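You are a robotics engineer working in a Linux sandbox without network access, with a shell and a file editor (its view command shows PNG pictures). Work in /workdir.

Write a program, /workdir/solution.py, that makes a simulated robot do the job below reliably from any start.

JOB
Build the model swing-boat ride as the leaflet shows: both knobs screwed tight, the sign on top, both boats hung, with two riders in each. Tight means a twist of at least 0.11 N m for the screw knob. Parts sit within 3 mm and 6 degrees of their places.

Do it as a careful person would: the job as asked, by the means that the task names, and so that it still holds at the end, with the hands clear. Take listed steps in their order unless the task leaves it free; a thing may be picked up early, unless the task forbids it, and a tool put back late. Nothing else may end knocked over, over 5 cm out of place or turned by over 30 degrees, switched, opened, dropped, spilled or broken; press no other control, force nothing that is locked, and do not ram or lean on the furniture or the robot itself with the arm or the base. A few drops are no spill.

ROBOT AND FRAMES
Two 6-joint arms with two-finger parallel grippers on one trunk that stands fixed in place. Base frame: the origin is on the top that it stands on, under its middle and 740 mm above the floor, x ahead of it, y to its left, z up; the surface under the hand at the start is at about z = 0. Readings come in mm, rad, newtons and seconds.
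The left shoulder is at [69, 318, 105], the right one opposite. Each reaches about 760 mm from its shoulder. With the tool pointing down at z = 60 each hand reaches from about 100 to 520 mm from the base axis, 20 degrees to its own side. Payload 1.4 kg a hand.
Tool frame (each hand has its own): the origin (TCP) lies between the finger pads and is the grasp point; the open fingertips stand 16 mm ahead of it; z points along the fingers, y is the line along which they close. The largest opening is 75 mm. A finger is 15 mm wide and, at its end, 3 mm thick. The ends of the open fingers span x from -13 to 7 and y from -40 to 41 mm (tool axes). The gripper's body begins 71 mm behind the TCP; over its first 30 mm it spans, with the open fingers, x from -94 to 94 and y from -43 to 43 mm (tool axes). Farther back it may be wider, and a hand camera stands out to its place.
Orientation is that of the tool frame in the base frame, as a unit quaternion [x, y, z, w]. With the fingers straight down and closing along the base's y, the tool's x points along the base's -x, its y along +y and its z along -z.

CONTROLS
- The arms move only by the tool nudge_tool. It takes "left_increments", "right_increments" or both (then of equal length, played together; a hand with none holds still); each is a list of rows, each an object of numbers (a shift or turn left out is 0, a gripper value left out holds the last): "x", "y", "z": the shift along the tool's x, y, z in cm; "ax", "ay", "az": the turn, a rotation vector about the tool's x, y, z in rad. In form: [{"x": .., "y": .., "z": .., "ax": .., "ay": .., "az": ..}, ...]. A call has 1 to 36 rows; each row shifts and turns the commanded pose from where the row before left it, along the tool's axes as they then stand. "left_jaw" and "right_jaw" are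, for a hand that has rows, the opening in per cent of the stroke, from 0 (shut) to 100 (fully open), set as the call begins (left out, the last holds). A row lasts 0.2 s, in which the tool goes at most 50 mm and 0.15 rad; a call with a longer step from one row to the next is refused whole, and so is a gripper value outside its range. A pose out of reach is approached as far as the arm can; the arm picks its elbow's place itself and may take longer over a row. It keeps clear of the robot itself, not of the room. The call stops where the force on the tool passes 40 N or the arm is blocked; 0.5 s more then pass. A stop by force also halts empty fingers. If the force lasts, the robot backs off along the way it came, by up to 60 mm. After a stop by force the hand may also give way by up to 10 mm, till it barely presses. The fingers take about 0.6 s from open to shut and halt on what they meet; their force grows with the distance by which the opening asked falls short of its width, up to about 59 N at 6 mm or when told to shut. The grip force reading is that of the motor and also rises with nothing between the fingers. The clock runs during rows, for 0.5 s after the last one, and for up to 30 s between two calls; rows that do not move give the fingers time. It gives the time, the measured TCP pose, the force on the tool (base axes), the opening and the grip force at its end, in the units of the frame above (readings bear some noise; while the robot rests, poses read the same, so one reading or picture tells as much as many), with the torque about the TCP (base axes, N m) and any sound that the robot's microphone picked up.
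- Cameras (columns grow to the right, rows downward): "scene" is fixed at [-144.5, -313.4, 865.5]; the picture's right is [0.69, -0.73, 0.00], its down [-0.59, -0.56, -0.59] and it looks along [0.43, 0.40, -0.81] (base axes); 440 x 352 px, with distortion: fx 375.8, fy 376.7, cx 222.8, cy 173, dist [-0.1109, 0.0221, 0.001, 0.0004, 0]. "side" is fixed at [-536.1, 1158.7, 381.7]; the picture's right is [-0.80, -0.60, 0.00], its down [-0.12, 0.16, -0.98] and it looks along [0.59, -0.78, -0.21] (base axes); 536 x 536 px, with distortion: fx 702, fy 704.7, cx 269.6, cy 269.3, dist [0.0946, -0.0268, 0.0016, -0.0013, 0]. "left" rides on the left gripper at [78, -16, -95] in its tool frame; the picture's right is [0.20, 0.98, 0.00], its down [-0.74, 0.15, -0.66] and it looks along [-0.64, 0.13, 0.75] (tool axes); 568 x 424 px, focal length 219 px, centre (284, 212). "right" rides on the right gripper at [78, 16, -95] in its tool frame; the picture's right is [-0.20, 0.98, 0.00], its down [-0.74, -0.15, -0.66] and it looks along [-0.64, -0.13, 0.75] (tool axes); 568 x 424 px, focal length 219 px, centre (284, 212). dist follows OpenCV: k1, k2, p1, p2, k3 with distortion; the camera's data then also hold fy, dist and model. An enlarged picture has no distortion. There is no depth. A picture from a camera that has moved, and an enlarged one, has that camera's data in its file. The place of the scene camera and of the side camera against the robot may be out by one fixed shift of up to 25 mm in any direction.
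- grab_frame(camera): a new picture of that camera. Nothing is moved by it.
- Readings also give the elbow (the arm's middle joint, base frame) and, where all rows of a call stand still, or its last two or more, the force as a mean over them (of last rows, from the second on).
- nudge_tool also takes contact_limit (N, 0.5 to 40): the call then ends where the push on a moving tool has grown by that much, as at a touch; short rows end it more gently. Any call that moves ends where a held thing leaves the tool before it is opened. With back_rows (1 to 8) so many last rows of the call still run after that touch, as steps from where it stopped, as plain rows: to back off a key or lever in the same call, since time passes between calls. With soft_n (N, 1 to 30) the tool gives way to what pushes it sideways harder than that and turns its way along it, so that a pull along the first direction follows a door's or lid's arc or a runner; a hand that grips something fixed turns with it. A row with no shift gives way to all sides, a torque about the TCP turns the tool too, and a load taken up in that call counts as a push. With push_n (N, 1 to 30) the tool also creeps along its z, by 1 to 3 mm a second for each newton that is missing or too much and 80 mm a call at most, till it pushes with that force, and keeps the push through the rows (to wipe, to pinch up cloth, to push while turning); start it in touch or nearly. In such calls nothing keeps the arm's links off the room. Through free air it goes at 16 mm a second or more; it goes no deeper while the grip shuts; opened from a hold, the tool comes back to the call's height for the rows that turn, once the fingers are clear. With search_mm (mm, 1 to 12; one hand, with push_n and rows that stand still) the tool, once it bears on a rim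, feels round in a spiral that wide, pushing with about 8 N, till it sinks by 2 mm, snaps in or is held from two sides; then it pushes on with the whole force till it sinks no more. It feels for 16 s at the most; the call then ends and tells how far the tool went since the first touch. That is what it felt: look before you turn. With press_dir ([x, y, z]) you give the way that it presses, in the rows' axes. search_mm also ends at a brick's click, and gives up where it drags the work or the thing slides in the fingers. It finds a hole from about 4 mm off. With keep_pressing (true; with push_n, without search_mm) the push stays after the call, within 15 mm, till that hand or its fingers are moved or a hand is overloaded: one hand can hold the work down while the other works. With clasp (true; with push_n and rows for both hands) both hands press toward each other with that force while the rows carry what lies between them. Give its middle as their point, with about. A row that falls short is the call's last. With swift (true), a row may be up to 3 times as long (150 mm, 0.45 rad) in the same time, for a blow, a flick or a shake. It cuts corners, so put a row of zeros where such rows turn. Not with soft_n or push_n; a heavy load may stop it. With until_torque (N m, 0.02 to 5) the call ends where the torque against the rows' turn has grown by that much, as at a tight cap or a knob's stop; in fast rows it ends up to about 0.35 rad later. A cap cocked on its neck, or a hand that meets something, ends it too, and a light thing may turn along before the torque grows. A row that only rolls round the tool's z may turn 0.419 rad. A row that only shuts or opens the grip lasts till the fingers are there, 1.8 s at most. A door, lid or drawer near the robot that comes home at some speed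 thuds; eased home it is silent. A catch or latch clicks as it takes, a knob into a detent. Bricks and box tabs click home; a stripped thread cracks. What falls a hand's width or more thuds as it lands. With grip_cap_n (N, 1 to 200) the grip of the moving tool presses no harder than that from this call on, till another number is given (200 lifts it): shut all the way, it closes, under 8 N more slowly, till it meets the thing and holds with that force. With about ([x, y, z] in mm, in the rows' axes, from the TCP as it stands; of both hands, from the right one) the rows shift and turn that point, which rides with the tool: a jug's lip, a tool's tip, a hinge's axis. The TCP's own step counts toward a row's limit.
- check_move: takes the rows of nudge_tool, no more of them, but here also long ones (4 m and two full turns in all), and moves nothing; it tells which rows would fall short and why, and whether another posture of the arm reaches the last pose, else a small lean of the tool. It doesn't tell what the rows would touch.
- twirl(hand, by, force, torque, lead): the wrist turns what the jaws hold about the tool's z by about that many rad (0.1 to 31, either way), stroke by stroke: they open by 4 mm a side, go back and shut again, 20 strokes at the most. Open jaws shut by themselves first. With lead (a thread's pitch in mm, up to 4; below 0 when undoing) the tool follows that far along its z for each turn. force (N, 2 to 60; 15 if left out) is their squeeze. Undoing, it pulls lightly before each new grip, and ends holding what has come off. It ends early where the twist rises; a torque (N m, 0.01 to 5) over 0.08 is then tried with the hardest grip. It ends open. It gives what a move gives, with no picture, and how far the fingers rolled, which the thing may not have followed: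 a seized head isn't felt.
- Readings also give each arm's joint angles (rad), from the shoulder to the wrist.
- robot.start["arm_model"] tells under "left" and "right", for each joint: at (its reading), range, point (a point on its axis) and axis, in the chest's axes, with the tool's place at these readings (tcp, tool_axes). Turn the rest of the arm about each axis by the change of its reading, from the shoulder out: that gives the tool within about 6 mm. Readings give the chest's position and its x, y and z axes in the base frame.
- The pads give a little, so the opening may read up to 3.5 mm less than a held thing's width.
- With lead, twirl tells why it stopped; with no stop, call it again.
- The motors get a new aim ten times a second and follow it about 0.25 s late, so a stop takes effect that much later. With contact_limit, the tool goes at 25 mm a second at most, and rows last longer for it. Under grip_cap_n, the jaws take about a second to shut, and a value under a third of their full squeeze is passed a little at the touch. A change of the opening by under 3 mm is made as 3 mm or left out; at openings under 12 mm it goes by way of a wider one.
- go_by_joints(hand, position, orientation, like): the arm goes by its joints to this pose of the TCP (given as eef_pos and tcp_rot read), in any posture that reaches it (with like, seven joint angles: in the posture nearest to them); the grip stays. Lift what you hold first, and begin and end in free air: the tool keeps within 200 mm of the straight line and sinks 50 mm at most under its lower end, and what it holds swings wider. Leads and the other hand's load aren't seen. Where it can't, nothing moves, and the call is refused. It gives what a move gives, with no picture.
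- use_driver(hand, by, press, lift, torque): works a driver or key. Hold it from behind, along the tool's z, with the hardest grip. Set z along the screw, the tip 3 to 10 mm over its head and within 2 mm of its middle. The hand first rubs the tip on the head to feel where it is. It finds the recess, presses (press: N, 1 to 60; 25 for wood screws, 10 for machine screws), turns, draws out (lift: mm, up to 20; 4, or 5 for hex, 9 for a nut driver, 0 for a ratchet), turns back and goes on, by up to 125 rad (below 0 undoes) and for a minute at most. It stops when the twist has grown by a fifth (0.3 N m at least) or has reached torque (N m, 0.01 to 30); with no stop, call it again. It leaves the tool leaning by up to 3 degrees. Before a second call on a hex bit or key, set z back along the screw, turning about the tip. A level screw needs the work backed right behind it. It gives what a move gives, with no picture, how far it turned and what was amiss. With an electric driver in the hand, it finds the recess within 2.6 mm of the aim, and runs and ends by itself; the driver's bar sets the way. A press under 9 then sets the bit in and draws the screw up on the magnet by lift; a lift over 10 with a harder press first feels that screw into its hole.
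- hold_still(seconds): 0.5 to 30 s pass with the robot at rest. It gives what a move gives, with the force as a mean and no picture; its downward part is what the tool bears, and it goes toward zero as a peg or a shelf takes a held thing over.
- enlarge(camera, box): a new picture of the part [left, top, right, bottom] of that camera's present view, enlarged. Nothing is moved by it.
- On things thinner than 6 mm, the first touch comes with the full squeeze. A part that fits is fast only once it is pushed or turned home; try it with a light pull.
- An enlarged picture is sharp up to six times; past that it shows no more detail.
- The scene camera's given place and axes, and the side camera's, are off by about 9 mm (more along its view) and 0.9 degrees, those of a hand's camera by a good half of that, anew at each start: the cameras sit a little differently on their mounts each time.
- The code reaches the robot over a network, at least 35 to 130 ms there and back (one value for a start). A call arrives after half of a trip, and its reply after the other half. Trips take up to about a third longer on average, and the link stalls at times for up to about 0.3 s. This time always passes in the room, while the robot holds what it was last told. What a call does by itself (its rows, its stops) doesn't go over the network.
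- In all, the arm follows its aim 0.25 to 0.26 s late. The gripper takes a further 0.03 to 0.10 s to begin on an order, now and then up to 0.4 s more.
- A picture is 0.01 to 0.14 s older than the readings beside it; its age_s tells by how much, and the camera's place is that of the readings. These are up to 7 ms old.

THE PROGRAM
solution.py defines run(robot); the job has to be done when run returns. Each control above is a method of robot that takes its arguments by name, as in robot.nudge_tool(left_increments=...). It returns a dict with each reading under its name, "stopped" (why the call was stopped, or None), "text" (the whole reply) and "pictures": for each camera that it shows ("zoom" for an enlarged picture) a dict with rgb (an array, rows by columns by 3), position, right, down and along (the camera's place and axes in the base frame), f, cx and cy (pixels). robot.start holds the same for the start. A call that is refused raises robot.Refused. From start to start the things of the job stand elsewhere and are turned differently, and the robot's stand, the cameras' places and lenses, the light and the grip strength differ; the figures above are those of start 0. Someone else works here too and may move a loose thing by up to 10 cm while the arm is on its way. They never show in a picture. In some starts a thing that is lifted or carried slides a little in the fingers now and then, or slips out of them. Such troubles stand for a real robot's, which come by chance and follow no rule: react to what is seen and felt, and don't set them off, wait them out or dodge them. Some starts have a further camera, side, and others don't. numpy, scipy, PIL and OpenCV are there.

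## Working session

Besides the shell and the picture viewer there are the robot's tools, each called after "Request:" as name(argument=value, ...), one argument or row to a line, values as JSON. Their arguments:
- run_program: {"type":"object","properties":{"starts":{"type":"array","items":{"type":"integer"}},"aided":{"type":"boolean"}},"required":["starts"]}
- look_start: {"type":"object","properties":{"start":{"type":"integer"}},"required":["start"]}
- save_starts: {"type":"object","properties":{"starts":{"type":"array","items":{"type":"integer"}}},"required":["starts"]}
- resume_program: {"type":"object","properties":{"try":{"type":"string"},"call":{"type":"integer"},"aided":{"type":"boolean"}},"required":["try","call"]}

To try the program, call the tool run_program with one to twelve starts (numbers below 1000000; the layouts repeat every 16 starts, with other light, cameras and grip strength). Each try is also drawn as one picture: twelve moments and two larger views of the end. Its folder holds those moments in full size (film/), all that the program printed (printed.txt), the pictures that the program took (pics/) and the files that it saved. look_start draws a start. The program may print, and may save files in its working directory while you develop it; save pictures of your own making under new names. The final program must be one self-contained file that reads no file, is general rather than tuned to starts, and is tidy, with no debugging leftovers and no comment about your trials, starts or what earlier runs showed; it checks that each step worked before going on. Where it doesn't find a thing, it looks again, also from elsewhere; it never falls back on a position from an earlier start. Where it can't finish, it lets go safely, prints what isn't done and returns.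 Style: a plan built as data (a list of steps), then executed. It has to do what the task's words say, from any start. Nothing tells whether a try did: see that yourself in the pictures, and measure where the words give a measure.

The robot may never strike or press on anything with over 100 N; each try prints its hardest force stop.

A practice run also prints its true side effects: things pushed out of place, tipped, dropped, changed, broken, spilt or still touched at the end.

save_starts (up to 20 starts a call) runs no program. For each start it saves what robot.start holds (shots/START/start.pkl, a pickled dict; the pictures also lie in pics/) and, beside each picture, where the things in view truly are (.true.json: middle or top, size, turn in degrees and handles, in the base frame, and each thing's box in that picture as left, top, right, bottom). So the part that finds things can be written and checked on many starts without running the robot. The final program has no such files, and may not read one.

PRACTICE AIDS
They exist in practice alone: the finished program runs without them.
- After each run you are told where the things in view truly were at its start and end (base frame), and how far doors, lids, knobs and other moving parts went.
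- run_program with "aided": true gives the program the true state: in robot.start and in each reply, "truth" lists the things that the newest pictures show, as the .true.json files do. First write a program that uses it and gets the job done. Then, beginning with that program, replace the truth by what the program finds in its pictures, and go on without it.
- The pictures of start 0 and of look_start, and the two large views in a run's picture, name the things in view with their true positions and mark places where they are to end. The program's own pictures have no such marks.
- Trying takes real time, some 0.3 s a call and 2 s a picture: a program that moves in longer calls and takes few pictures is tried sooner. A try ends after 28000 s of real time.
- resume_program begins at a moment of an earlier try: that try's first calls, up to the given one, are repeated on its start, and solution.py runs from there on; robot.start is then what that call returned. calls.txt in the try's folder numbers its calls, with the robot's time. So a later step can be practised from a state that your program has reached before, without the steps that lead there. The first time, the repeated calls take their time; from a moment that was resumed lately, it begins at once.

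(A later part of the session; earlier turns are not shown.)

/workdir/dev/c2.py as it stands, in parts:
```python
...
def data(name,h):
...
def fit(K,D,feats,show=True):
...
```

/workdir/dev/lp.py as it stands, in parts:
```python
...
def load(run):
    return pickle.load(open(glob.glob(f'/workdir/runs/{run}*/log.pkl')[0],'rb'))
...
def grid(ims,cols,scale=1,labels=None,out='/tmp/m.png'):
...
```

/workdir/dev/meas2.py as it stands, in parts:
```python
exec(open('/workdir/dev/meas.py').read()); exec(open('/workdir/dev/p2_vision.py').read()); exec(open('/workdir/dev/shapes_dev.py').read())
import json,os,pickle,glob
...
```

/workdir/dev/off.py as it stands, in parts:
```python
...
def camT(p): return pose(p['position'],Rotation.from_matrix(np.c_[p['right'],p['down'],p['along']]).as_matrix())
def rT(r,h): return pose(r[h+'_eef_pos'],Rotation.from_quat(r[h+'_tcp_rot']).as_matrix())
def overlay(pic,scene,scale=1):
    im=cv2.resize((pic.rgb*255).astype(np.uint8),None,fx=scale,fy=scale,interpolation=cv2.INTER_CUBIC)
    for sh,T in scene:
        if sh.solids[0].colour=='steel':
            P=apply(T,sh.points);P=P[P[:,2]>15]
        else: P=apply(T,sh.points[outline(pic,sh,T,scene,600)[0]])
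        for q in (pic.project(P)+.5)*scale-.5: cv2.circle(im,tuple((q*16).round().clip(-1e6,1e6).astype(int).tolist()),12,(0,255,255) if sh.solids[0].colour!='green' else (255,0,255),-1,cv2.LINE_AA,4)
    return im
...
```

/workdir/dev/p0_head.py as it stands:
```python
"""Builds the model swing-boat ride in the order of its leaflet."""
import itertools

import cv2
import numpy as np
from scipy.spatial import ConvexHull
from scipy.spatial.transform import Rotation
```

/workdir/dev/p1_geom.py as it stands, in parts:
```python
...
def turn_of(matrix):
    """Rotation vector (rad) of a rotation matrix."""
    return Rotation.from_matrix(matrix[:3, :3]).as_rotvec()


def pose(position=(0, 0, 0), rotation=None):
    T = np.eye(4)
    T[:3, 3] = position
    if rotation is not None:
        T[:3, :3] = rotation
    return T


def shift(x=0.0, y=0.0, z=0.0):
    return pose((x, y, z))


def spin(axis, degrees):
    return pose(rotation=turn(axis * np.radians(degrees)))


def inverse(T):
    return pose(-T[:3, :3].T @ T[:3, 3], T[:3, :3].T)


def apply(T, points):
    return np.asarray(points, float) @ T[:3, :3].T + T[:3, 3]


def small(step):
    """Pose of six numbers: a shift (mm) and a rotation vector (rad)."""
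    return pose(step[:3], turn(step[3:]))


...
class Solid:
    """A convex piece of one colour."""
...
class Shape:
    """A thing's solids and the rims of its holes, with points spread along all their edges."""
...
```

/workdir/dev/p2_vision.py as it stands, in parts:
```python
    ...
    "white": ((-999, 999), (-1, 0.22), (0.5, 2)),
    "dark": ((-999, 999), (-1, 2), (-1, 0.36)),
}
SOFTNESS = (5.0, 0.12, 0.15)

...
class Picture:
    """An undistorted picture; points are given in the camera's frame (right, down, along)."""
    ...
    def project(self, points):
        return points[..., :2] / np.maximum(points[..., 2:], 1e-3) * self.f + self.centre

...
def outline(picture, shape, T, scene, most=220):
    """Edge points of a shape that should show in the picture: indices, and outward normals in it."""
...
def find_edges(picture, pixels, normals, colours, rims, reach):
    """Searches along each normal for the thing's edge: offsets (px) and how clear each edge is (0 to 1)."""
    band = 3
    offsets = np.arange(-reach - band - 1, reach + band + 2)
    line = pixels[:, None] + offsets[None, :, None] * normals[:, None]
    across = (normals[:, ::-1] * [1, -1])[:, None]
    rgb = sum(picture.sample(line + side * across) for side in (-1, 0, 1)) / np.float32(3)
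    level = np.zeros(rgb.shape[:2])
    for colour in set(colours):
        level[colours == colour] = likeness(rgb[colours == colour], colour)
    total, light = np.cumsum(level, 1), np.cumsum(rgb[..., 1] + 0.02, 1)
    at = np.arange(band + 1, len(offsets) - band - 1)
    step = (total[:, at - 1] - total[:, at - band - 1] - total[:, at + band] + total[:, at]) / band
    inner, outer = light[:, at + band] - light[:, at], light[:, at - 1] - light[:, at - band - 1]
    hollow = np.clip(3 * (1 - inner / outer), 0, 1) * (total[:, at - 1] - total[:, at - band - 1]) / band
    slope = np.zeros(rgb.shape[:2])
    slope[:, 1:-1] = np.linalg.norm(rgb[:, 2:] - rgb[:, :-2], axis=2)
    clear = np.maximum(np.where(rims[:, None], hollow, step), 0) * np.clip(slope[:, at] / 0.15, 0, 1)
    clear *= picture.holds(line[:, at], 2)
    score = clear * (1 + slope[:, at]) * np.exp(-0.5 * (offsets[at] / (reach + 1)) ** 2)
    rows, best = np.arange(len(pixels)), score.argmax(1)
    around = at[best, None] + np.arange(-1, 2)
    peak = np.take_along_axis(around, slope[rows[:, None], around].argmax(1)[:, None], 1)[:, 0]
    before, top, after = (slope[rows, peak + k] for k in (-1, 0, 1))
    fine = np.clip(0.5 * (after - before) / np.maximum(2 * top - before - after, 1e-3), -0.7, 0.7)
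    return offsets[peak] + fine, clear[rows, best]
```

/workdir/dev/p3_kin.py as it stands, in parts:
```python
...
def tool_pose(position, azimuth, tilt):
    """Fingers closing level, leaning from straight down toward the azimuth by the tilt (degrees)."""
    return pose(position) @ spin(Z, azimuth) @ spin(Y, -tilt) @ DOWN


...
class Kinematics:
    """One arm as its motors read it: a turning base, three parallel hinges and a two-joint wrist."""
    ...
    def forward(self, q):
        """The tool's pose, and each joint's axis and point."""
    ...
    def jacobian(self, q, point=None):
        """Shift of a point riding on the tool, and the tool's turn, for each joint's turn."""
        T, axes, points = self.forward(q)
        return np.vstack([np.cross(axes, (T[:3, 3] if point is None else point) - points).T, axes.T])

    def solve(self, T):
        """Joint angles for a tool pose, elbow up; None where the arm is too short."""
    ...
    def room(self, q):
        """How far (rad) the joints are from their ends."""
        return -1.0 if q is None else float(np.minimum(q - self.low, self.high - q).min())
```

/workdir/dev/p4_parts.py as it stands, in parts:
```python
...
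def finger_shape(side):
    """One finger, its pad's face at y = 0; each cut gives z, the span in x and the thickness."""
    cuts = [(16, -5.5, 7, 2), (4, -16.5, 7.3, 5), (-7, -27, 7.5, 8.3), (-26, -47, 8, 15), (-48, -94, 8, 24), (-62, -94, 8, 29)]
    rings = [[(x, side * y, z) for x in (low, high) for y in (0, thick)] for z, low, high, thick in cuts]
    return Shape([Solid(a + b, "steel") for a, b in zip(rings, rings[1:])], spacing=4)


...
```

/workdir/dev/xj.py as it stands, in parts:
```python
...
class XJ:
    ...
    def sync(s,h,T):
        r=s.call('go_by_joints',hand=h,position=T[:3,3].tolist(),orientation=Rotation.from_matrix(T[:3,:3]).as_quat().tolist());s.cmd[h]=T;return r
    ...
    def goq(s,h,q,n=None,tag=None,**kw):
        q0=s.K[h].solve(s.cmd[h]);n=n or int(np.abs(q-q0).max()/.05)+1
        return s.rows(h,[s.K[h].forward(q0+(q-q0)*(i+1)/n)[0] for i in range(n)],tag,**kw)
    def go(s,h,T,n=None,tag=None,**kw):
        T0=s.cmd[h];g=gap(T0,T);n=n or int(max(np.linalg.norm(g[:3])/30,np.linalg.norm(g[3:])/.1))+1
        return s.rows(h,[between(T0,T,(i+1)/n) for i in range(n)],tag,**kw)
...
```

```bash
cd /workdir/dev; cat > c4.py <<'E'
__name__='x';exec(open('/workdir/dev/c2.py').read())
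A=list(range(6));out=[]
for name in('008_start1','008_start8','008_start12'):
    log=lp.load(name)
    for h in('left','right'):
        K,D=data(name,h)
        x,e=fit(K,D,[('base',0),('dir',A),('g',[1,2,3,4])],False)
        E=inverse(D[0]['Tr'])@D[0]['Tn']@small(x[6:12]*[100,100,100,1,1,1])
        for n,kw,r in log:
            if 'left_eef_pos' in r: last=r
            if n=='enlarge' and kw['camera']==h:
                p=r['pictures']['zoom'];out.append((name,h,p,E,last[h+'_gripper_width'],inverse(rT(last,h))@camT(p),inverse(D[0]['Tr'])@D[0]['Tn']))
pickle.dump(out,open('/tmp/c4.pkl','wb'))
print([o[4] for o in out]);print(out[0][5],out[0][6],{k:v for k,v in out[0][2].items() if k!='rgb'})
ims=[]
for name,h,p,E,w,_,_ in out[1::3]:
    ims.append(overlay(Picture(p),[(finger_shape(s),inverse(E)@shift(0,s*w/2,0)) for s in SIDES]))
lp.grid(ims,3,.8)
E
export OMP_NUM_THREADS=1; python3 c4.py
```

```text
[75.1, 40.9, 11.0, 75.1, 40.9, 11.0, 75.0, 41.0, 11.0, 75.0, 41.0, 11.0, 75.0, 41.0, 11.1, 75.0, 41.0, 11.1]
[[  0.2   -0.74  -0.64  77.51]
 [  0.98   0.15   0.13 -16.17]
 [  0.    -0.66   0.75 -95.01]
 [  0.     0.     0.     1.  ]] [[  0.2   -0.74  -0.64  77.55]
 [  0.98   0.15   0.13 -16.54]
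 [  0.    -0.66   0.76 -95.3 ]
 [  0.     0.     0.     1.  ]] {'position': array([164.8, 304.4, 262.2]), 'right': array([-0.3 ,  0.94, -0.14]), 'down': array([0.46, 0.27, 0.84]), 'along': array([ 0.83,  0.19, -0.52]), 'f': 540.5, 'cx': 281.5, 'cy': 177.5, 'age_s': 0.03}
```

View /tmp/m.png

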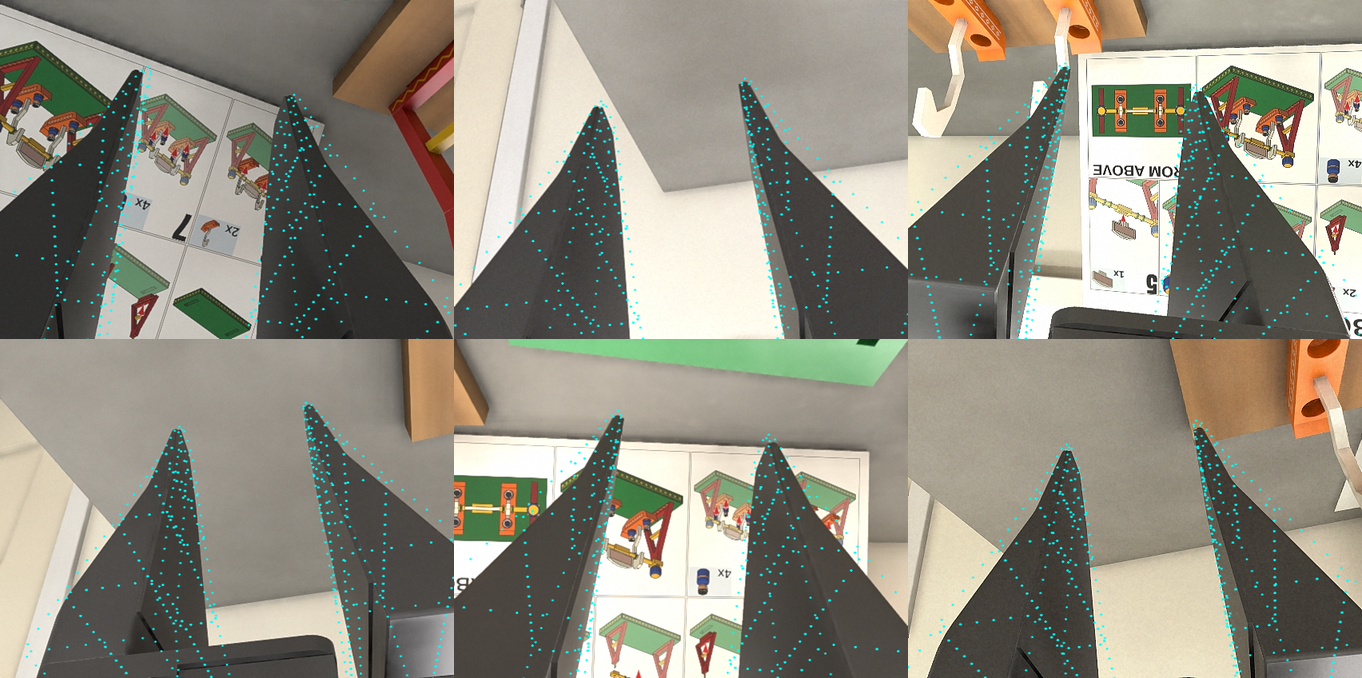

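```bash
cd /workdir/dev; python3 - <<'E'
s=open('p2_vision.py').read()
s=s.replace('''    "dark": ((-999, 999), (-1, 2), (-1, 0.36)),
''','''    "dark": ((-999, 999), (-1, 2), (-1, 0.36)),
    "finger": ((-999, 999), (-1, 0.3), (-1, 0.55)),
''')
a=s.index("    step = (total");b=s.index("    slope = np.zeros")
s=s[:a]+'''    within, beyond = (total[:, at - 1] - total[:, at - band - 1]) / band, (total[:, at + band] - total[:, at]) / band
    brightening = (light[:, at + band] - light[:, at]) / (light[:, at - 1] - light[:, at - band - 1])
    step = np.where(rims[:, None], np.clip(3 - 3 * brightening, 0, 1) * within, within - beyond)
    step = np.where((colours == "finger")[:, None], np.clip(3 - 3 / brightening, 0, 1) * within, step)
'''+s[b:]
s=s.replace("np.maximum(np.where(rims[:, None], hollow, step), 0)","np.maximum(step, 0)")
open('p2_vision.py','w').write(s)
E
cat > c5.py <<'E'
exec(open('/workdir/dev/off.py').read())
out=pickle.load(open('/tmp/c4.pkl','rb'))
# z, low, high, thick(high side), thick(low side)
C0=np.array([(16,-3,6,1.8,1.8),(9,-11,7,3.2,3),(-7,-26,7.3,6.5,6),(-26,-47,7.6,15,10),(-42,-70,8,23,14)],float)
def rings(C,side): return [np.array([(lo,0,z),(hi,0,z),(hi,side*t,z),(lo,side*t2,z)]) for z,lo,hi,t,t2 in C]
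def shp(C,side):
    R=rings(C,side);sol=[Solid(np.vstack([a,b]),'finger') for a,b in zip(R,R[1:])]
    sol.append(Solid(np.vstack([R[-1],R[-1]*[1,1.3,1]+[0,0,-25]]),'finger'))
    return Shape(sol,spacing=.7),np.vstack(R)
def weights(P,V):
    # express points as blends of two vertices
    Wm=np.zeros((len(P),len(V)));best=np.full(len(P),9e9)
    for i in range(len(V)):
        for j in range(i+1,len(V)):
            d=V[j]-V[i];t=np.clip((P-V[i])@d/(d@d),0,1);e=np.linalg.norm(V[i]+t[:,None]*d-P,axis=1);k=e<best
            best[k]=e[k];Wm[k]=0;Wm[k,i]=1-t[k];Wm[k,j]=t[k]
    return Wm,best<.05
C=C0.copy();eye=np.zeros((6,6))
for reach in(14,10,7,5,4,3):
    M=[]
    for k,(name,h,p,E,w,_,_) in enumerate(out):
        pic=Picture(p);V=inverse(E@small(eye[k//3]));sh={s:shp(C,s) for s in SIDES};scene=[(sh[s][0],V@shift(0,s*w/2,0)) for s in SIDES]
        for s,(S,T) in zip(SIDES,scene):
            i,n=outline(pic,S,T,scene,300);px=pic.project(apply(T,S.points[i]))
            o,c=find_edges(pic,px,n,np.full(len(i),'finger'),S.rim[i],reach);Wm,ok=weights(S.points[i],sh[s][1]);ok&=(c>.3)
            M.append((k,pic,s,w,E,Wm[ok],n[ok],(px+o[:,None]*n)[ok]))
    def res(t):
        Cc=C0+t[:25].reshape(5,5);e=t[25:].reshape(6,6);r=[]
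        for k,pic,s,w,E,Wm,n,px in M:
            r.append(np.sum((pic.project(apply(inverse(E@small(e[k//3]))@shift(0,s*w/2,0),Wm@np.vstack(rings(Cc,s))))-px)*n,1))
        pr=np.tile([.5,.3,2,.3,.3],(5,1));pr[0,0]=4
        return np.r_[np.concatenate(r)*.4,(t[:25].reshape(5,5)*pr).ravel(),(e*[1.5,1.5,1.5,400,400,400]).ravel()]
    t=np.r_[(C-C0).ravel(),eye.ravel()]
    for it in range(3):
        r0=res(t);J=np.array([(res(t+np.eye(61)[k]*1e-4)-r0)/1e-4 for k in range(61)]).T;wt=1/(1+(r0/(reach/12))**2);wt[-61:]=1
        t=t-np.linalg.solve(J.T*wt@J,J.T*wt@r0)
    C=C0+t[:25].reshape(5,5);eye=t[25:].reshape(6,6);print(reach,np.median(abs(r0[:-61]))/.4,len(r0))
print(C);print(np.c_[eye[:,:3],np.degrees(eye[:,3:])])
ims=[]
for k in(1,3,8,10):
    name,h,p,E,w,_,_=out[k];ims.append(overlay(Picture(p),[(shp(C,s)[0],inverse(E@small(eye[k//3]))@shift(0,s*w/2,0)) for s in SIDES]))
lp.grid(ims,2,1)
E
export OMP_NUM_THREADS=1; python3 c5.py
```

```text
14 1.1501261288489806 6111
10 0.7559889416967738 6663
7 0.6450156181185186 6650
5 0.5932523049734201 6584
4 0.5550850707708811 6416
3 0.5469841586761153 6314
[[ 15.71  -3.5    6.32   2.75   1.8 ]
 [ 12.58  -7.69   6.65   3.33   5.04]
 [-10.69 -25.46   6.61   7.34   6.26]
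 [-26.78 -34.08   7.1   13.49  10.17]
 [-46.32 -58.08   7.19  21.66  14.1 ]]
[[ 1.89  0.06  0.38 -0.03 -0.13  0.39]
 [ 0.89 -0.38 -0.95  0.06 -0.07  0.2 ]
 [-0.74 -0.81 -0.04  0.09  0.08 -0.37]
 [ 0.08 -0.26  2.07  0.07  0.17 -0.07]
 [-0.92 -1.13 -0.03  0.05  0.16 -0.38]
 [-0.3  -1.13 -1.11  0.11  0.13 -0.23]]
```

View /tmp/m.png

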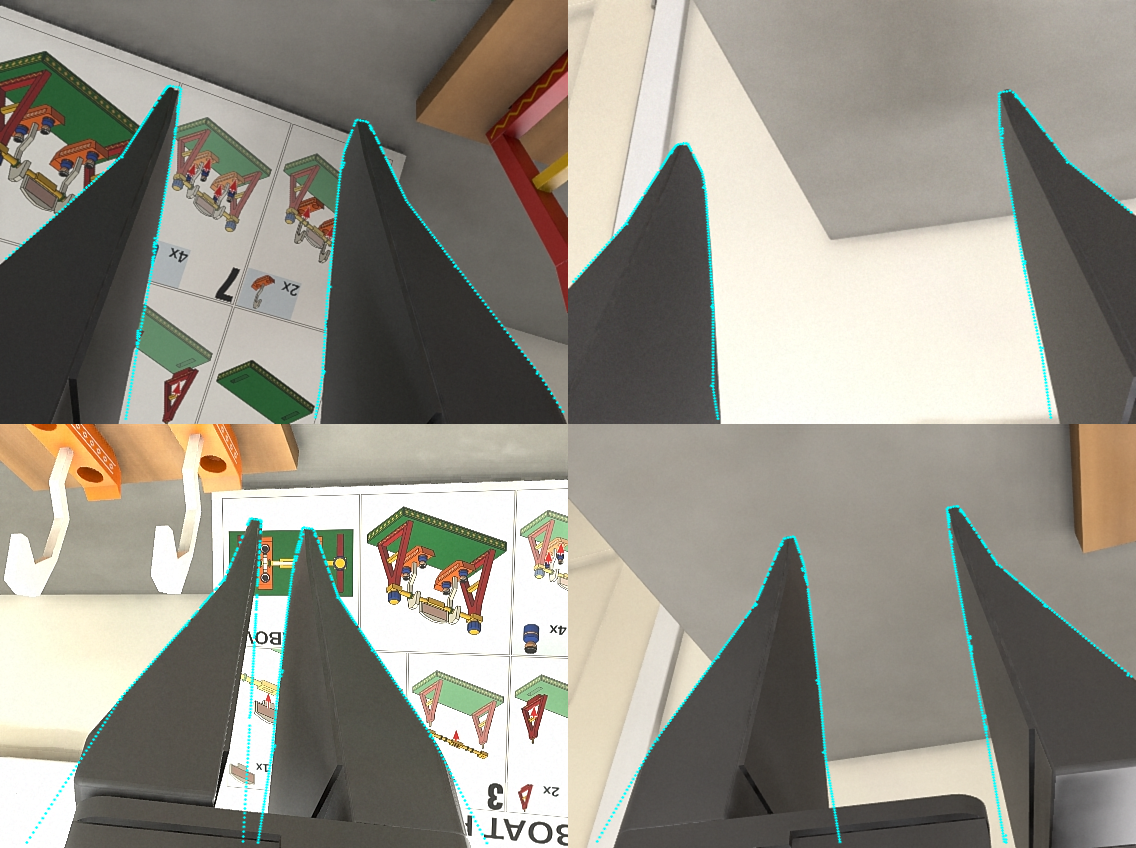

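```bash
cd /workdir/dev; python3 - <<'E'
s=open('c5.py').read()
s=s.replace("C0=np.array([(16,-3,6,1.8,1.8),(9,-11,7,3.2,3),(-7,-26,7.3,6.5,6),(-26,-47,7.6,15,10),(-42,-70,8,23,14)],float)","C0=np.array([(16,-4,6.4,2.5,2,0,0),(9,-12,6.7,3.8,4,0,.3),(-9,-27,7,7,6,.3,.8),(-26,-47,7,13.5,10,1,1.5),(-46,-80,7.2,22,14,2,2.5)],float)")
s=s.replace("[(lo,0,z),(hi,0,z),(hi,side*t,z),(lo,side*t2,z)]) for z,lo,hi,t,t2 in C","[(lo,side*i2,z),(hi,side*i1,z),(hi,side*t,z),(lo,side*t2,z)]) for z,lo,hi,t,t2,i1,i2 in C")
s=s.replace(":25].reshape(5,5)",":35].reshape(5,7)").replace("t[25:]","t[35:]").replace("61","71").replace("[.5,.3,2,.3,.3]","[.5,.5,2,.3,.5,.3,.3]").replace("pr[0,0]=4","pr[0,0]=4;pr[0,5:]=3")
s=s.replace("for k in(1,3,8,10)","for k in(8,11)").replace("(14,10,7,5,4,3)","(16,14,10,7,5,4,3)")
open('c5.py','w').write(s)
E
export OMP_NUM_THREADS=1; python3 c5.py
```

```text
16 0.49821985148476844 6879
14 0.3623891119866771 6870
10 0.3127825046332834 6910
7 0.3011207984129145 6902
5 0.30472634476866184 6871
4 0.31778811545964736 6925
3 0.34920244970181785 6930
[[ 15.77  -3.89   6.07   2.75   2.     0.17   0.12]
 [ 12.01  -8.4    6.39   3.48   4.47  -0.37  -0.04]
 [-10.62 -28.16   6.37   7.37   6.11   0.56   0.66]
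 [-23.74 -39.79   6.69  12.35  10.09   1.37   1.58]
 [-46.58 -77.38   6.79  21.89  14.     2.75   4.99]]
[[ 2.37  0.3   0.28 -0.01 -0.38  0.67]
 [ 1.13 -0.18 -0.95  0.06 -0.16  0.26]
 [-1.04 -0.65 -0.12  0.05  0.18 -0.44]
 [-0.06 -0.01  1.95  0.07  0.25 -0.16]
 [-1.31 -0.98 -0.1  -0.01  0.32 -0.48]
 [-0.89 -0.92 -1.49  0.09  0.39 -0.48]]
```

View /tmp/m.png

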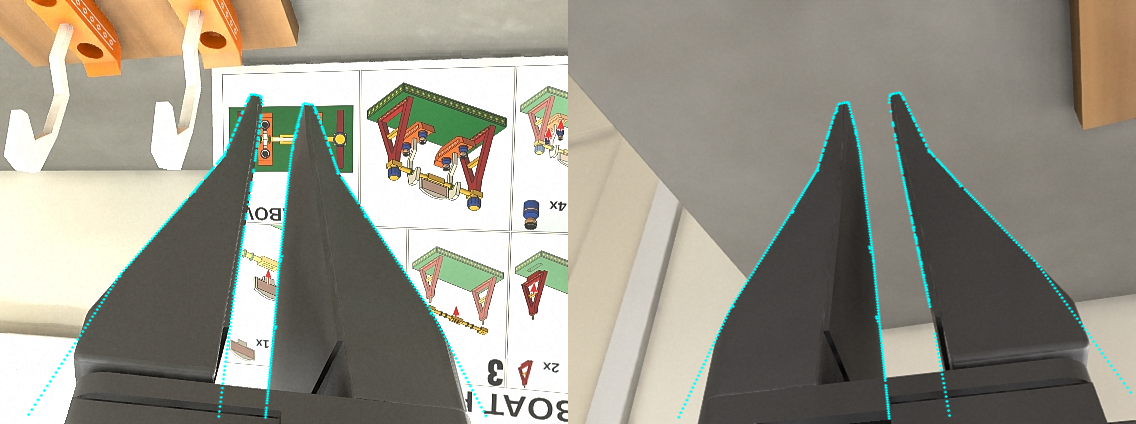

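```bash
cd /workdir/dev; cat > c6.py <<'E'
__name__='x';exec(open('/workdir/dev/c2.py').read())
log=lp.load('006');rec=pickle.load(open(glob.glob('../runs/006*/rec.pkl')[0],'rb'))
K={h:Kinematics(log[0][2]['arm_model'][h],[0,.1,105.1]) for h in('left','right')}
print(len(rec),[ (k,v) for k,v in log[5][2].items() if k not in('text','truth','pictures')])
L=np.array([t[2]-t[3] for t in rec]);Tq=np.array([K[t[1]].jacobian(t[3]).T@np.r_[np.array(t[6])/1000,t[7]] for t in rec])
for j in range(6):
    A=np.c_[L[:,j],np.ones(len(L))];c=np.linalg.lstsq(A,Tq[:,j],rcond=None)[0];e=Tq[:,j]-A@c
    print(j,'kp',c,'res Nm',e.std().round(3),'deg',np.degrees(e.std()/abs(c[0])).round(3),'lag sd',np.degrees(L[:,j].std()).round(2))
import types
A=list(range(6))
for name in('008_start1','008_start8','008_start12'):
    for h in('left','right'):
        K,D=data(name,h)
        for d in D:
            T,ax,pt=K.forward(d['q']);d['g']=np.array([np.cross(apply(T,[-40,0,-90])-pt[j],-Z)@ax[j]/100 for j in range(6)])
        fit(K,D,[('base',0),('dir',A),('g',[1,2,3,4,5])])
E
export OMP_NUM_THREADS=1; python3 c6.py
```

```text
492 [('stopped', None), ('time', 4.6), ('left_eef_pos', [299.2, 247.5, 169.2]), ('left_tcp_rot', [0.005, 0.977, -0.004, 0.211]), ('left_contact_force', [-1.0, 2.2, -2.2]), ('left_torque', [-0.05, 0.0, -0.06]), ('left_gripper_width', 75.1), ('left_finger_force', 0.0), ('left_joint angles', [0.239, -0.309, 0.0, 1.922, 1.114, 1.658, 0.209]), ('left_elbow', [1.1, 314.0, 356.1]), ('right_eef_pos', [398.9, -293.9, 121.1]), ('right_tcp_rot', [0.001, 1.0, 0.006, -0.011]), ('right_contact_force', [-0.1, -0.9, -0.6]), ('right_torque', [0.01, -0.02, -0.02]), ('right_gripper_width', 75.1), ('right_finger_force', 0.1), ('right_joint angles', [0.01, 0.456, 0.0, 1.281, 1.424, 1.559, 0.012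]), ('right_elbow', [196.2, -299.1, 342.0]), ("left joints allow a turn about the tool's z of", [2.443, -1.92]), ('chest position', [0.2, -0.1, 105.1]), ('chest axes', [[1.0, 0.0, 0.0], [0.0, 1.0, 0.0], [0.0, 0.0, 1.0]])]
0 kp [-13.82   0.01] res Nm 0.183 deg 0.76 lag sd 0.17
1 kp [ 0.34 -0.01] res Nm 0.36 deg 60.81 lag sd 0.31
2 kp [-105.23    0.03] res Nm 0.713 deg 0.388 lag sd 0.35
3 kp [19.66 -0.05] res Nm 0.543 deg 1.582 lag sd 0.31
4 kp [-4.3  -0.01] res Nm 0.127 deg 1.693 lag sd 0.31
5 kp [-5.37  0.  ] res Nm 0.063 deg 0.669 lag sd 0.24
61 rms [0.46 0.35 0.44 0.09 0.11 0.1 ] off [-2.33  0.02  0.49  2.81 -0.85  0.33] eye [ 0.52 -0.89  7.58] [-0.13  1.06 -0.68] base [ 3.86  6.14 -2.46] [-0.02 -1.1  -2.2 ] 
      [-0.12 -0.06 -0.01 -0.02 -0.07 -0.05  0.26  0.07  0.4   0.5  -0.7 ]
41 rms [0.5  0.39 0.47 0.04 0.09 0.04] off [ 0.78 -0.01  1.45 -2.38 -0.44  0.56] eye [ 1.07 -4.29  3.7 ] [-0.47  0.09 -0.6 ] base [-0.66 -1.67  2.77] [ 0.03 -0.88 -0.93] 
      [-0.16 -0.    0.01 -0.02 -0.07 -0.06  0.15 -0.11  0.44  0.75  1.61]
61 rms [0.82 0.66 0.66 0.18 0.16 0.11] off [ 2.6  -0.11  0.87 -3.82  1.   -1.88] eye [ 3.07  3.38 -8.44] [-0.08 -0.52  0.47] base [-3.02 -2.21 -0.45] [ 0.16 -1.12  1.83] 
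      [-0.1  -0.03 -0.   -0.02 -0.1  -0.06  0.28 -0.13  0.21  0.56 -1.86]
39 rms [0.7  0.56 0.67 0.08 0.15 0.1 ] off [-2.2   0.38  0.52  2.95  0.85 -1.75] eye [ -5.5    5.3  -11.87] [ 0.24 -0.43  0.74] base [ 2.01  2.64 -6.01] [-0.13 -1.31  2.16] 
      [-0.14 -0.02  0.01 -0.03 -0.07 -0.05  0.16 -0.07  0.33  0.99 -1.17]
57 rms [1.07 0.51 0.63 0.11 0.14 0.11] off [-0.95  0.41  0.7   0.55 -0.1   0.47] eye [-1.4  -1.87 10.44] [ 0.08 -0.82  0.83] base [ 1.26  0.86 -3.23] [-0.05 -1.49 -0.92] 
      [-0.14 -0.04 -0.01 -0.04 -0.05 -0.06  0.18 -0.09  0.4   0.75  0.47]
41 rms [0.79 0.41 0.6  0.08 0.08 0.09] off [-0.68 -0.09  0.33  0.37 -2.08  1.3 ] eye [  0.97  -3.34 -10.22] [-0.06 -0.4   0.63] base [ 1.64 -6.   -0.59] [ 0.06 -0.75  0.07] 
      [-0.15 -0.02  0.   -0.01 -0.08 -0.04  0.17  0.06  0.16  0.76 -0.29]
```

```bash
cd /workdir/dev; cat > c7.py <<'E'
exec(open('/workdir/dev/off.py').read())
log=lp.load('006');rec=pickle.load(open(glob.glob('../runs/006*/rec.pkl')[0],'rb'))
K={h:Kinematics(log[0][2]['arm_model'][h],[0,.1,105.1]) for h in('left','right')}
L=np.array([t[2]-t[3] for t in rec]);J=np.array([K[t[1]].jacobian(t[3]) for t in rec]);w=np.array([np.r_[np.array(t[6])/1000,t[7]] for t in rec])
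F=np.einsum('nij,ni->nj',J[:,:3],w[:,:3]);M=np.einsum('nij,ni->nj',J[:,3:],w[:,3:])
for j in range(6):
    A=np.c_[F[:,j],M[:,j],np.ones(len(L))];c=np.linalg.lstsq(A,np.degrees(L[:,j]),rcond=None)[0];e=np.degrees(L[:,j])-A@c
    print(j,c,e.std().round(3),np.degrees(L[:,j]).std().round(3))
Ld=np.array([np.linalg.solve(j.T,l*[80,80,80,10,10,10]) for j,l in zip(J,L)])*[1000,1000,1000,1,1,1]
for i in range(0,490,35): print(np.degrees(L[i]),Ld[i],w[i]*[1000,1000,1000,1,1,1])
E
export OMP_NUM_THREADS=1; python3 c7.py
```

```text
0 [-0.24 -0.83 -0.03] 0.166 0.172
1 [-0.05 -0.9  -0.13] 0.307 0.31
2 [-0.24 -0.38  0.04] 0.258 0.346
3 [-0.04 -4.02 -0.05] 0.237 0.311
4 [-0.44 -4.27  0.01] 0.243 0.305
5 [ 0.36 -2.95 -0.04] 0.212 0.24
[ 0.24 -0.27  0.13 -0.25  0.65  0.22] [-2.16 -1.41 -1.24  0.29 -0.62  0.11] [ 3.9   0.1   3.4  -0.04  0.12 -0.05]
[-0.25 -0.31  0.16 -0.32  0.28  0.07] [-1.7   2.03 -1.59 -0.35 -0.59 -0.05] [ 2.   -0.8   1.   -0.01  0.05 -0.03]
[ 0.05  0.44  0.06 -0.11 -0.05 -0.07] [ 1.96 -0.77 -0.02  0.15  0.45  0.02] [-0.1   0.5  -0.4  -0.02  0.05  0.  ]
[-0.11 -0.59  0.19 -0.18 -0.02 -0.08] [-3.35  1.76 -1.97 -0.36 -0.96 -0.1 ] [-0.8   1.2  -2.8  -0.07 -0.07 -0.04]
[ 0.13  0.1   0.51 -0.08  0.1   0.07] [-1.38 -0.54 -3.17  0.07 -0.51  0.02] [-0.7  -1.    1.9   0.02  0.02  0.  ]
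[-0.08 -0.06 -0.59  0.09 -0.    0.09] [ 1.75 -0.06  3.8   0.05  0.67  0.04] [-0.8   1.1  -2.9   0.01  0.01 -0.02]
[-0.03 -0.11  0.08  0.2   0.   -0.08] [-0.81  0.45 -0.51 -0.08 -0.19 -0.03] [-0.4   0.7  -0.6   0.   -0.04  0.03]
[-0.17 -0.   -0.03  0.18 -0.07  0.02] [ 0.32  1.02  0.33 -0.17  0.11 -0.03] [ 1.4   0.8   1.3   0.02  0.   -0.07]
[ 0.   -0.06  0.    0.27 -0.34 -0.11] [-0.33  0.26  0.11 -0.08 -0.02 -0.05] [-1.7   0.5  -1.5   0.05 -0.07  0.03]
[ 0.08 -0.06 -0.06  0.15  0.59  0.1 ] [-0.29 -0.76  0.44  0.22 -0.02  0.09] [-1.4   0.4  -2.   -0.03 -0.03  0.  ]
[ 0.14 -0.11  0.01  0.08  0.1  -0.14] [-0.78 -0.63 -0.14  0.13 -0.17  0.  ] [-1.3  -1.   -0.4   0.02 -0.03  0.06]
[-0.09  0.38 -0.98  0.72  0.18 -0.59] [ 5.17 -0.57  7.43  0.31  1.77 -0.01] [-5.8   1.3  -7.1  -0.09 -0.13  0.05]
[-0.6   0.46  0.48  0.51 -0.82 -0.84] [ 1.44  4.52 -2.24 -0.85  0.28 -0.28] [0.9  0.2  3.9  0.05 0.04 0.05]
[ 0.07 -0.17  0.68 -0.67  0.64 -0.08] [-3.12  0.32 -4.98 -0.05 -1.17 -0.01] [ 1.7   0.6   2.7  -0.03  0.1  -0.01]
```

```bash
cd /workdir/dev; cat > e5.py <<'E'
def run(robot):
    x=XJ(robot);rng=np.random.default_rng(1);out=[]
    for h in('left','right'):
        T=x.T(h);x.cmd[h]=T;az=np.degrees(np.arctan2(T[1,3]-x.K[h].points[0,1],T[0,3]-60))
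        x.go(h,shift(0,0,20)@T);x.go(h,pose(T[:3,3]+[0,0,130])@spin(Z,az)@spin(Y,-35)@spin(Z,-az)@pose(rotation=T[:3,:3]))
    P=tool_pose((200,-520,250),-60,35);x.goq('right',x.K['right'].solve(P))
    h='left';K=x.K[h];P=tool_pose((300,200,220),-20,35);x.goq(h,K.solve(P));x.sync(h,P);q0=K.solve(P)
    while len(out)<260:
        p=rng.uniform([80,-150,40],[330,560,260])
        T=tool_pose(p,rng.uniform(-180,180),rng.uniform(-40,70))@spin(X,rng.uniform(-15,15));q=K.solve(T)
        if K.room(q)<.02: continue
        Q=[q0+(q-q0)*i/36 for i in range(37)];Ts=[K.forward(a)[0] for a in Q]
        rows=[dict(zip(('x','y','z','ax','ay','az'),np.r_[E[:3,3]/10,turn_of(E)].tolist())) for a,b in zip(Ts,Ts[1:]) for E in[inverse(a)@b]]
        try: r=robot.check_move(left_increments=rows)
        except robot.Refused as e: r={'text':'REF '+str(e)}
        out.append((Q,r))
    pickle.dump((out,robot.start['arm_model']),open('chk.pkl','wb'))
E
cat p0_head.py p1_geom.py p3_kin.py xj.py e5.py > ../solution.py
```

```text
(no output)
```

Request:
run_program(
  starts=[1],
  aided=true,
)

```text
start 1: the program ran to its end; ended at 47 s after 267 calls; force stops 0; side effects: none; picture: runs/009_start1/film.png
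truly, at the start (base frame, mm): ride base middle [274.0, 270.0, 11.0], turned -81.0 degrees; a-frame middle [329.0, 589.0, 91.0], turned -87.0 degrees; a-frame middle [334.0, 490.0, 91.0], turned -87.0 degrees; cross beam middle [146.0, 550.0, 34.0], turned -87.0 degrees; swing boat middle [350.0, 55.0, 88.0], turned -90.0 degrees; swing boat middle [350.0, -45.0, 88.0], turned -90.0 degrees; rider doll middle [180.0, 70.0, 39.0], turned -90.0 degrees; rider doll middle [180.0, 15.0, 39.0], turned -90.0 degrees; rider doll middle [180.0, -40.0, 39.0], turned -90.0 degrees; rider doll middle [180.0, -95.0, 39.0], turned -90.0 degrees; ride sign middle [245.0, -15.0, 33.0], turned -90.0 degrees; screw knob middle [214.0, 584.0, 34.0], turned -87.0 degrees; screw knob middle [219.0, 484.0, 34.0], turned -87.0 degrees; swing-boat ride leaflet middle [545.0, 254.0, 133.0], turned -91.0 degrees; frame board middle [256.0, 556.0, 14.0], turned -87.0 degrees; boat board middle [280.0, -15.0, 10.0], turned -90.0 degrees
truly, at the end (base frame, mm): ride base middle [274.0, 270.0, 11.0], turned -81.0 degrees; a-frame middle [329.0, 589.0, 91.0], turned -87.0 degrees; a-frame middle [334.0, 490.0, 91.0], turned -87.0 degrees; cross beam middle [146.0, 550.0, 34.0], turned -87.0 degrees; swing boat middle [350.0, 55.0, 88.0], turned -90.0 degrees; swing boat middle [350.0, -45.0, 88.0], turned -90.0 degrees; rider doll middle [180.0, 15.0, 39.0], turned -90.0 degrees; rider doll middle [180.0, -40.0, 39.0], turned -90.0 degrees; rider doll middle [180.0, -95.0, 39.0], turned -90.0 degrees; ride sign middle [245.0, -15.0, 33.0], turned -90.0 degrees; screw knob middle [214.0, 584.0, 34.0], turned -87.0 degrees; screw knob middle [219.0, 484.0, 34.0], turned -87.0 degrees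; swing-boat ride leaflet middle [545.0, 254.0, 133.0], turned -91.0 degrees; boat board middle [280.0, -15.0, 10.0], turned -90.0 degrees; frame board middle [256.0, 556.0, 14.0], turned -87.0 degrees
```

```bash
cd /workdir/dev; cat > c8.py <<'E'
exec(open('/workdir/dev/off.py').read());import re
out,am=pickle.load(open(glob.glob('../runs/009*/chk.pkl')[0],'rb'));K=Kinematics(am['left'],[0,.1,105.1])
print(out[0][1]);print(K.points)
n=0
for Q,r in out:
    t=r['text']
    if 'short' in t and 'row' in t:
        n+=1
        if n<3: print(t[:600])
        m=re.search(r'row (\d+)',t);i=int(m.group(1));T,ax,pt=K.forward(Q[i])
        if n<45: print(i,np.degrees(Q[i]).round(0),'tcp',T[:3,3].round(0),'cam',apply(T,[90,-16,-112]).round(0),'wr',apply(T,K.wrist).round(0),re.findall(r'row \d+: ([^;]*)',t)[:1])
print(n)
E
python3 c8.py
```

```text
{'stopped': None, 'text': 'every row is in reach', 'every row is in reach': '', 'truth': [{'name': 'ride base', 'centre': [274.0, 270.0, 11.0], 'size': [250.0, 130.0, 22.0], 'yaw': -81.0, 'tilt': 0, 'foot_top_z': [0.0, 22.0]}, {'name': 'a-frame', 'centre': [329.0, 589.0, 91.0], 'size': [12.0, 113.0, 170.0], 'yaw': -87.0, 'tilt': 0, 'foot_top_z': [6.0, 176.0]}, {'name': 'a-frame', 'centre': [334.0, 490.0, 91.0], 'size': [12.0, 113.0, 170.0], 'yaw': -87.0, 'tilt': 0, 'foot_top_z': [6.0, 176.0]}, {'name': 'cross beam', 'centre': [146.0, 550.0, 34.0], 'size': [224.0, 22.0, 16.0], 'yaw': -87.0, 'tilt': 0, 'foot_top_z': [26.0, 42.0]}, {'name': 'swing boat', 'centre': [350.0, 55.0, 88.0], 'size': [30.0, 94.0, 135.0], 'yaw': -90.0, 'tilt': 0, 'foot_top_z': [20.0, 155.0]}, {'name': 'swing boat', 'centre': [350.0, -45.0, 88.0], 'size': [30.0, 94.0, 135.0], 'yaw': -90.0, 'tilt': 0, 'foot_top_z': [20.0, 155.0]}, {'name': 'rider doll', 'centre':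 [180.0, 70.0, 39.0], 'size': [18.0, 18.0, 39.0], 'yaw': -90.0, 'tilt': 0, 'foot_top_z': [20.0, 59.0]}, {'name': 'rider doll', 'centre': [180.0, 15.0, 39.0], 'size': [18.0, 18.0, 39.0], 'yaw': -90.0, 'tilt': 0, 'foot_top_z': [20.0, 59.0]}, {'name': 'rider doll', 'centre': [180.0, -40.0, 39.0], 'size': [18.0, 18.0, 39.0], 'yaw': -90.0, 'tilt': 0, 'foot_top_z': [20.0, 59.0]}, {'name': 'rider doll', 'centre': [180.0, -95.0, 39.0], 'size': [18.0, 18.0, 39.0], 'yaw': -90.0, 'tilt': 0, 'foot_top_z': [20.0, 59.0]}, {'name': 'ride sign', 'centre': [245.0, -15.0, 33.0], 'size': [68.0, 6.0, 47.0], 'yaw': -90.0, 'tilt': 0, 'foot_top_z': [9.0, 56.0]}, {'name': 'screw knob', 'centre': [214.0, 584.0, 34.0], 'size': [26.0, 26.0, 28.0], 'yaw': -87.0, 'tilt': 0, 'foot_top_z': [20.0, 48.0]}, {'name': 'screw knob', 'centre': [219.0, 484.0, 34.0], 'size': [26.0, 26.0, 28.0], 'yaw': -87.0, 'tilt': 0, 'foot_top_z': [20.0, 48.0]}, {'name': 'swing-boat ride leaflet', 'centre': [545.0, 254.0, 133.0], 'size': [420.0, 193.0, 265.0], 'yaw': -91.0, 'tilt': 0, 'foot_top_z': [0.0, 265.0]}, {'name': 'boat board', 'centre': [280.0, -15.0, 10.0], 'size': [240.0, 280.0, 20.0], 'yaw': -90.0, 'tilt': 0, 'foot_top_z': [0.0, 20.0]}, {'name': 'frame board', 'centre': [256.0, 556.0, 14.0], 'size': [240.0, 280.0, 28.0], 'yaw': -87.0, 'tilt': 0, 'foot_top_z': [0.0, 28.0]}], 'pictures': {}}
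[[ 60.  300.1  64.2]
 [ 80.  299.9 105.1]
 [192.  299.  344.2]
 [444.  296.9 354.2]
 [483.  296.6 279.9]
 [443.2 296.4 244.9]]
left hand would fall short: row 31, 32, 33, 34, 35, 36 (row 31: the arm would meet the robot's body; short by 6.0 mm and 0.052 rad; no clear posture reaches the last pose from here)
31 [ 15. -33. 138.  79.  82.  78.] tcp [141. 210.  88.] cam [128. 137. 212.] wr [179. 268. 245.] ["the arm would meet the robot's body"]
left hand would fall short: row 35, 36 (row 35: the arm would meet the other arm; short by 8.0 mm and 0.035 rad; no clear posture reaches the last pose from here; it does with the tool turned by [0.052, -0.262, 0.052] rad about the base axes)
35 [ 91.  30.  65.  82. 124. -73.] tcp [ 183. -100.  183.] cam [189. -51. 319.] wr [  56. -105.  299.] ['the arm would meet the other arm']
29 [ 89. -46. 144.  75. 130.  84.] tcp [134. 198.  85.] cam [ -8. 193. 114.] wr [ 61. 211. 241.] ["the arm would meet the robot's body"]
36 [ 87.  38.  57.  85.  86. -61.] tcp [ 106. -107.  109.] cam [181. -46. 216.] wr [  80. -131.  277.] ['the arm would meet the other arm']
27 [ 87.  12. 106.  72. 136.  86.] tcp [166.  29.  82.] cam [23.  8. 93.] wr [ 78.  -7. 226.] ["the arm would meet the robot's body"]
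22 [  3. -50. 133.  74.  80.  -8.] tcp [166. 271. 125.] cam [ 40. 295. 192.] wr [144. 296. 294.] ["the arm would meet the robot's body"]
26 [ 56. -58. 140.  52. 107.   9.] tcp [189. 185. 143.] cam [ 65. 260. 150.] wr [107. 232. 286.] ["the arm would meet the robot's body"]
26 [110. -28. 143.  66. 114. -36.] tcp [111. 173.  73.] cam [129. 251. 193.] wr [ 11. 168. 213.] ["the arm would meet the robot's body"]
32 [ 64. -43. 140.  76. 112. 100.] tcp [134. 197.  85.] cam [ 34. 124. 160.] wr [102. 211. 253.] ["the arm would meet the robot's body"]
31 [ 30. -61. 133.  68.  66. -24.] tcp [142. 193. 164.] cam [ 64. 314. 178.] wr [105. 274. 311.] ["the arm would meet the robot's body"]
25 [-12. -63. 140.  49.  64. -12.] tcp [239. 274. 172.] cam [ 97. 295. 156.] wr [127. 315. 297.] ["the arm would meet the robot's body"]
27 [  2. -32. 136.  79.  95. -55.] tcp [158. 347.  93.] cam [100. 404. 213.] wr [188. 297. 255.] ["the arm would meet the robot's body"]
29 [-26. -59. 147.  47. 128.  25.] tcp [167. 451. 132.] cam [134. 311. 117.] wr [139. 339. 260.] ["the arm would meet the robot's body"]
33 [103.  -5. 121.  48. 152.  64.] tcp [122.   1. 132.] cam [-10.  50. 100.] wr [ -0.  43. 245.] ["the arm would meet the robot's body"]
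35 [-81. -21. 151.  51.  60.  70.] tcp [199. 412.  44.] cam [218. 396. 186.] wr [ 84. 448. 167.] ["the arm would meet the robot's body"]
34 [ 56. -35. 144.  67.  71. -97.] tcp [129. 179.  52.] cam [225. 256. 129.] wr [130. 198. 223.] ["the arm would meet the robot's body"]
31 [-38. -64. 137.  55. 104.   2.] tcp [159. 427. 171.] cam [ 79. 307. 164.] wr [104. 335. 305.] ["the arm would meet the robot's body"]
33 [  7. -49. 142.  43.  64. -19.] tcp [247. 215. 128.] cam [125. 293. 135.] wr [179. 285. 270.] ["the arm would meet the robot's body"]
34 [ -6. -29. 132.  80.  84. -51.] tcp [159. 328.  98.] cam [ 89. 391. 207.] wr [199. 316. 265.] ["the arm would meet the robot's body"]
35 [101.   4. 118.  58. 117. -65.] tcp [120.  23.  88.] cam [146.  73. 222.] wr [  8.  27. 218.] ["the arm would meet the robot's body"]
35 [-72. -61. 136.  70.  77.  -3.] tcp [128. 396. 137.] cam [ 72. 268. 176.] wr [ 76. 352. 295.] ["the arm would meet the robot's body"]
33 [-26. -34. 139.  76.  98. -61.] tcp [121. 399.  88.] cam [ 48. 424. 210.] wr [170. 355. 246.] ["the arm would meet the robot's body"]
29 [ 18. -50. 136.  77.  98.  59.] tcp [158. 254. 113.] cam [ 69. 177. 197.] wr [135. 275. 282.] ["the arm would meet the robot's body"]
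35 [-118.  -20.  149.   63.   62.   84.] tcp [108. 454.  50.] cam [117. 499. 187.] wr [ -8. 427. 173.] ["the arm would meet the robot's body"]
32 [ 36. -53. 136.  82. 103.  39.] tcp [125. 268. 108.] cam [  5. 240. 184.] wr [112. 263. 279.] ["the arm would meet the robot's body"]
30 [ 18. -41. 140.  75.  85.  75.] tcp [146. 211.  89.] cam [104. 141. 208.] wr [161. 267. 251.] ["the arm would meet the robot's body"]
33 [ 12. -48. 144.  71.  70.  91.] tcp [163. 179. 107.] cam [139. 137. 244.] wr [148. 282. 245.] ["the arm would meet the robot's body"]
27
```

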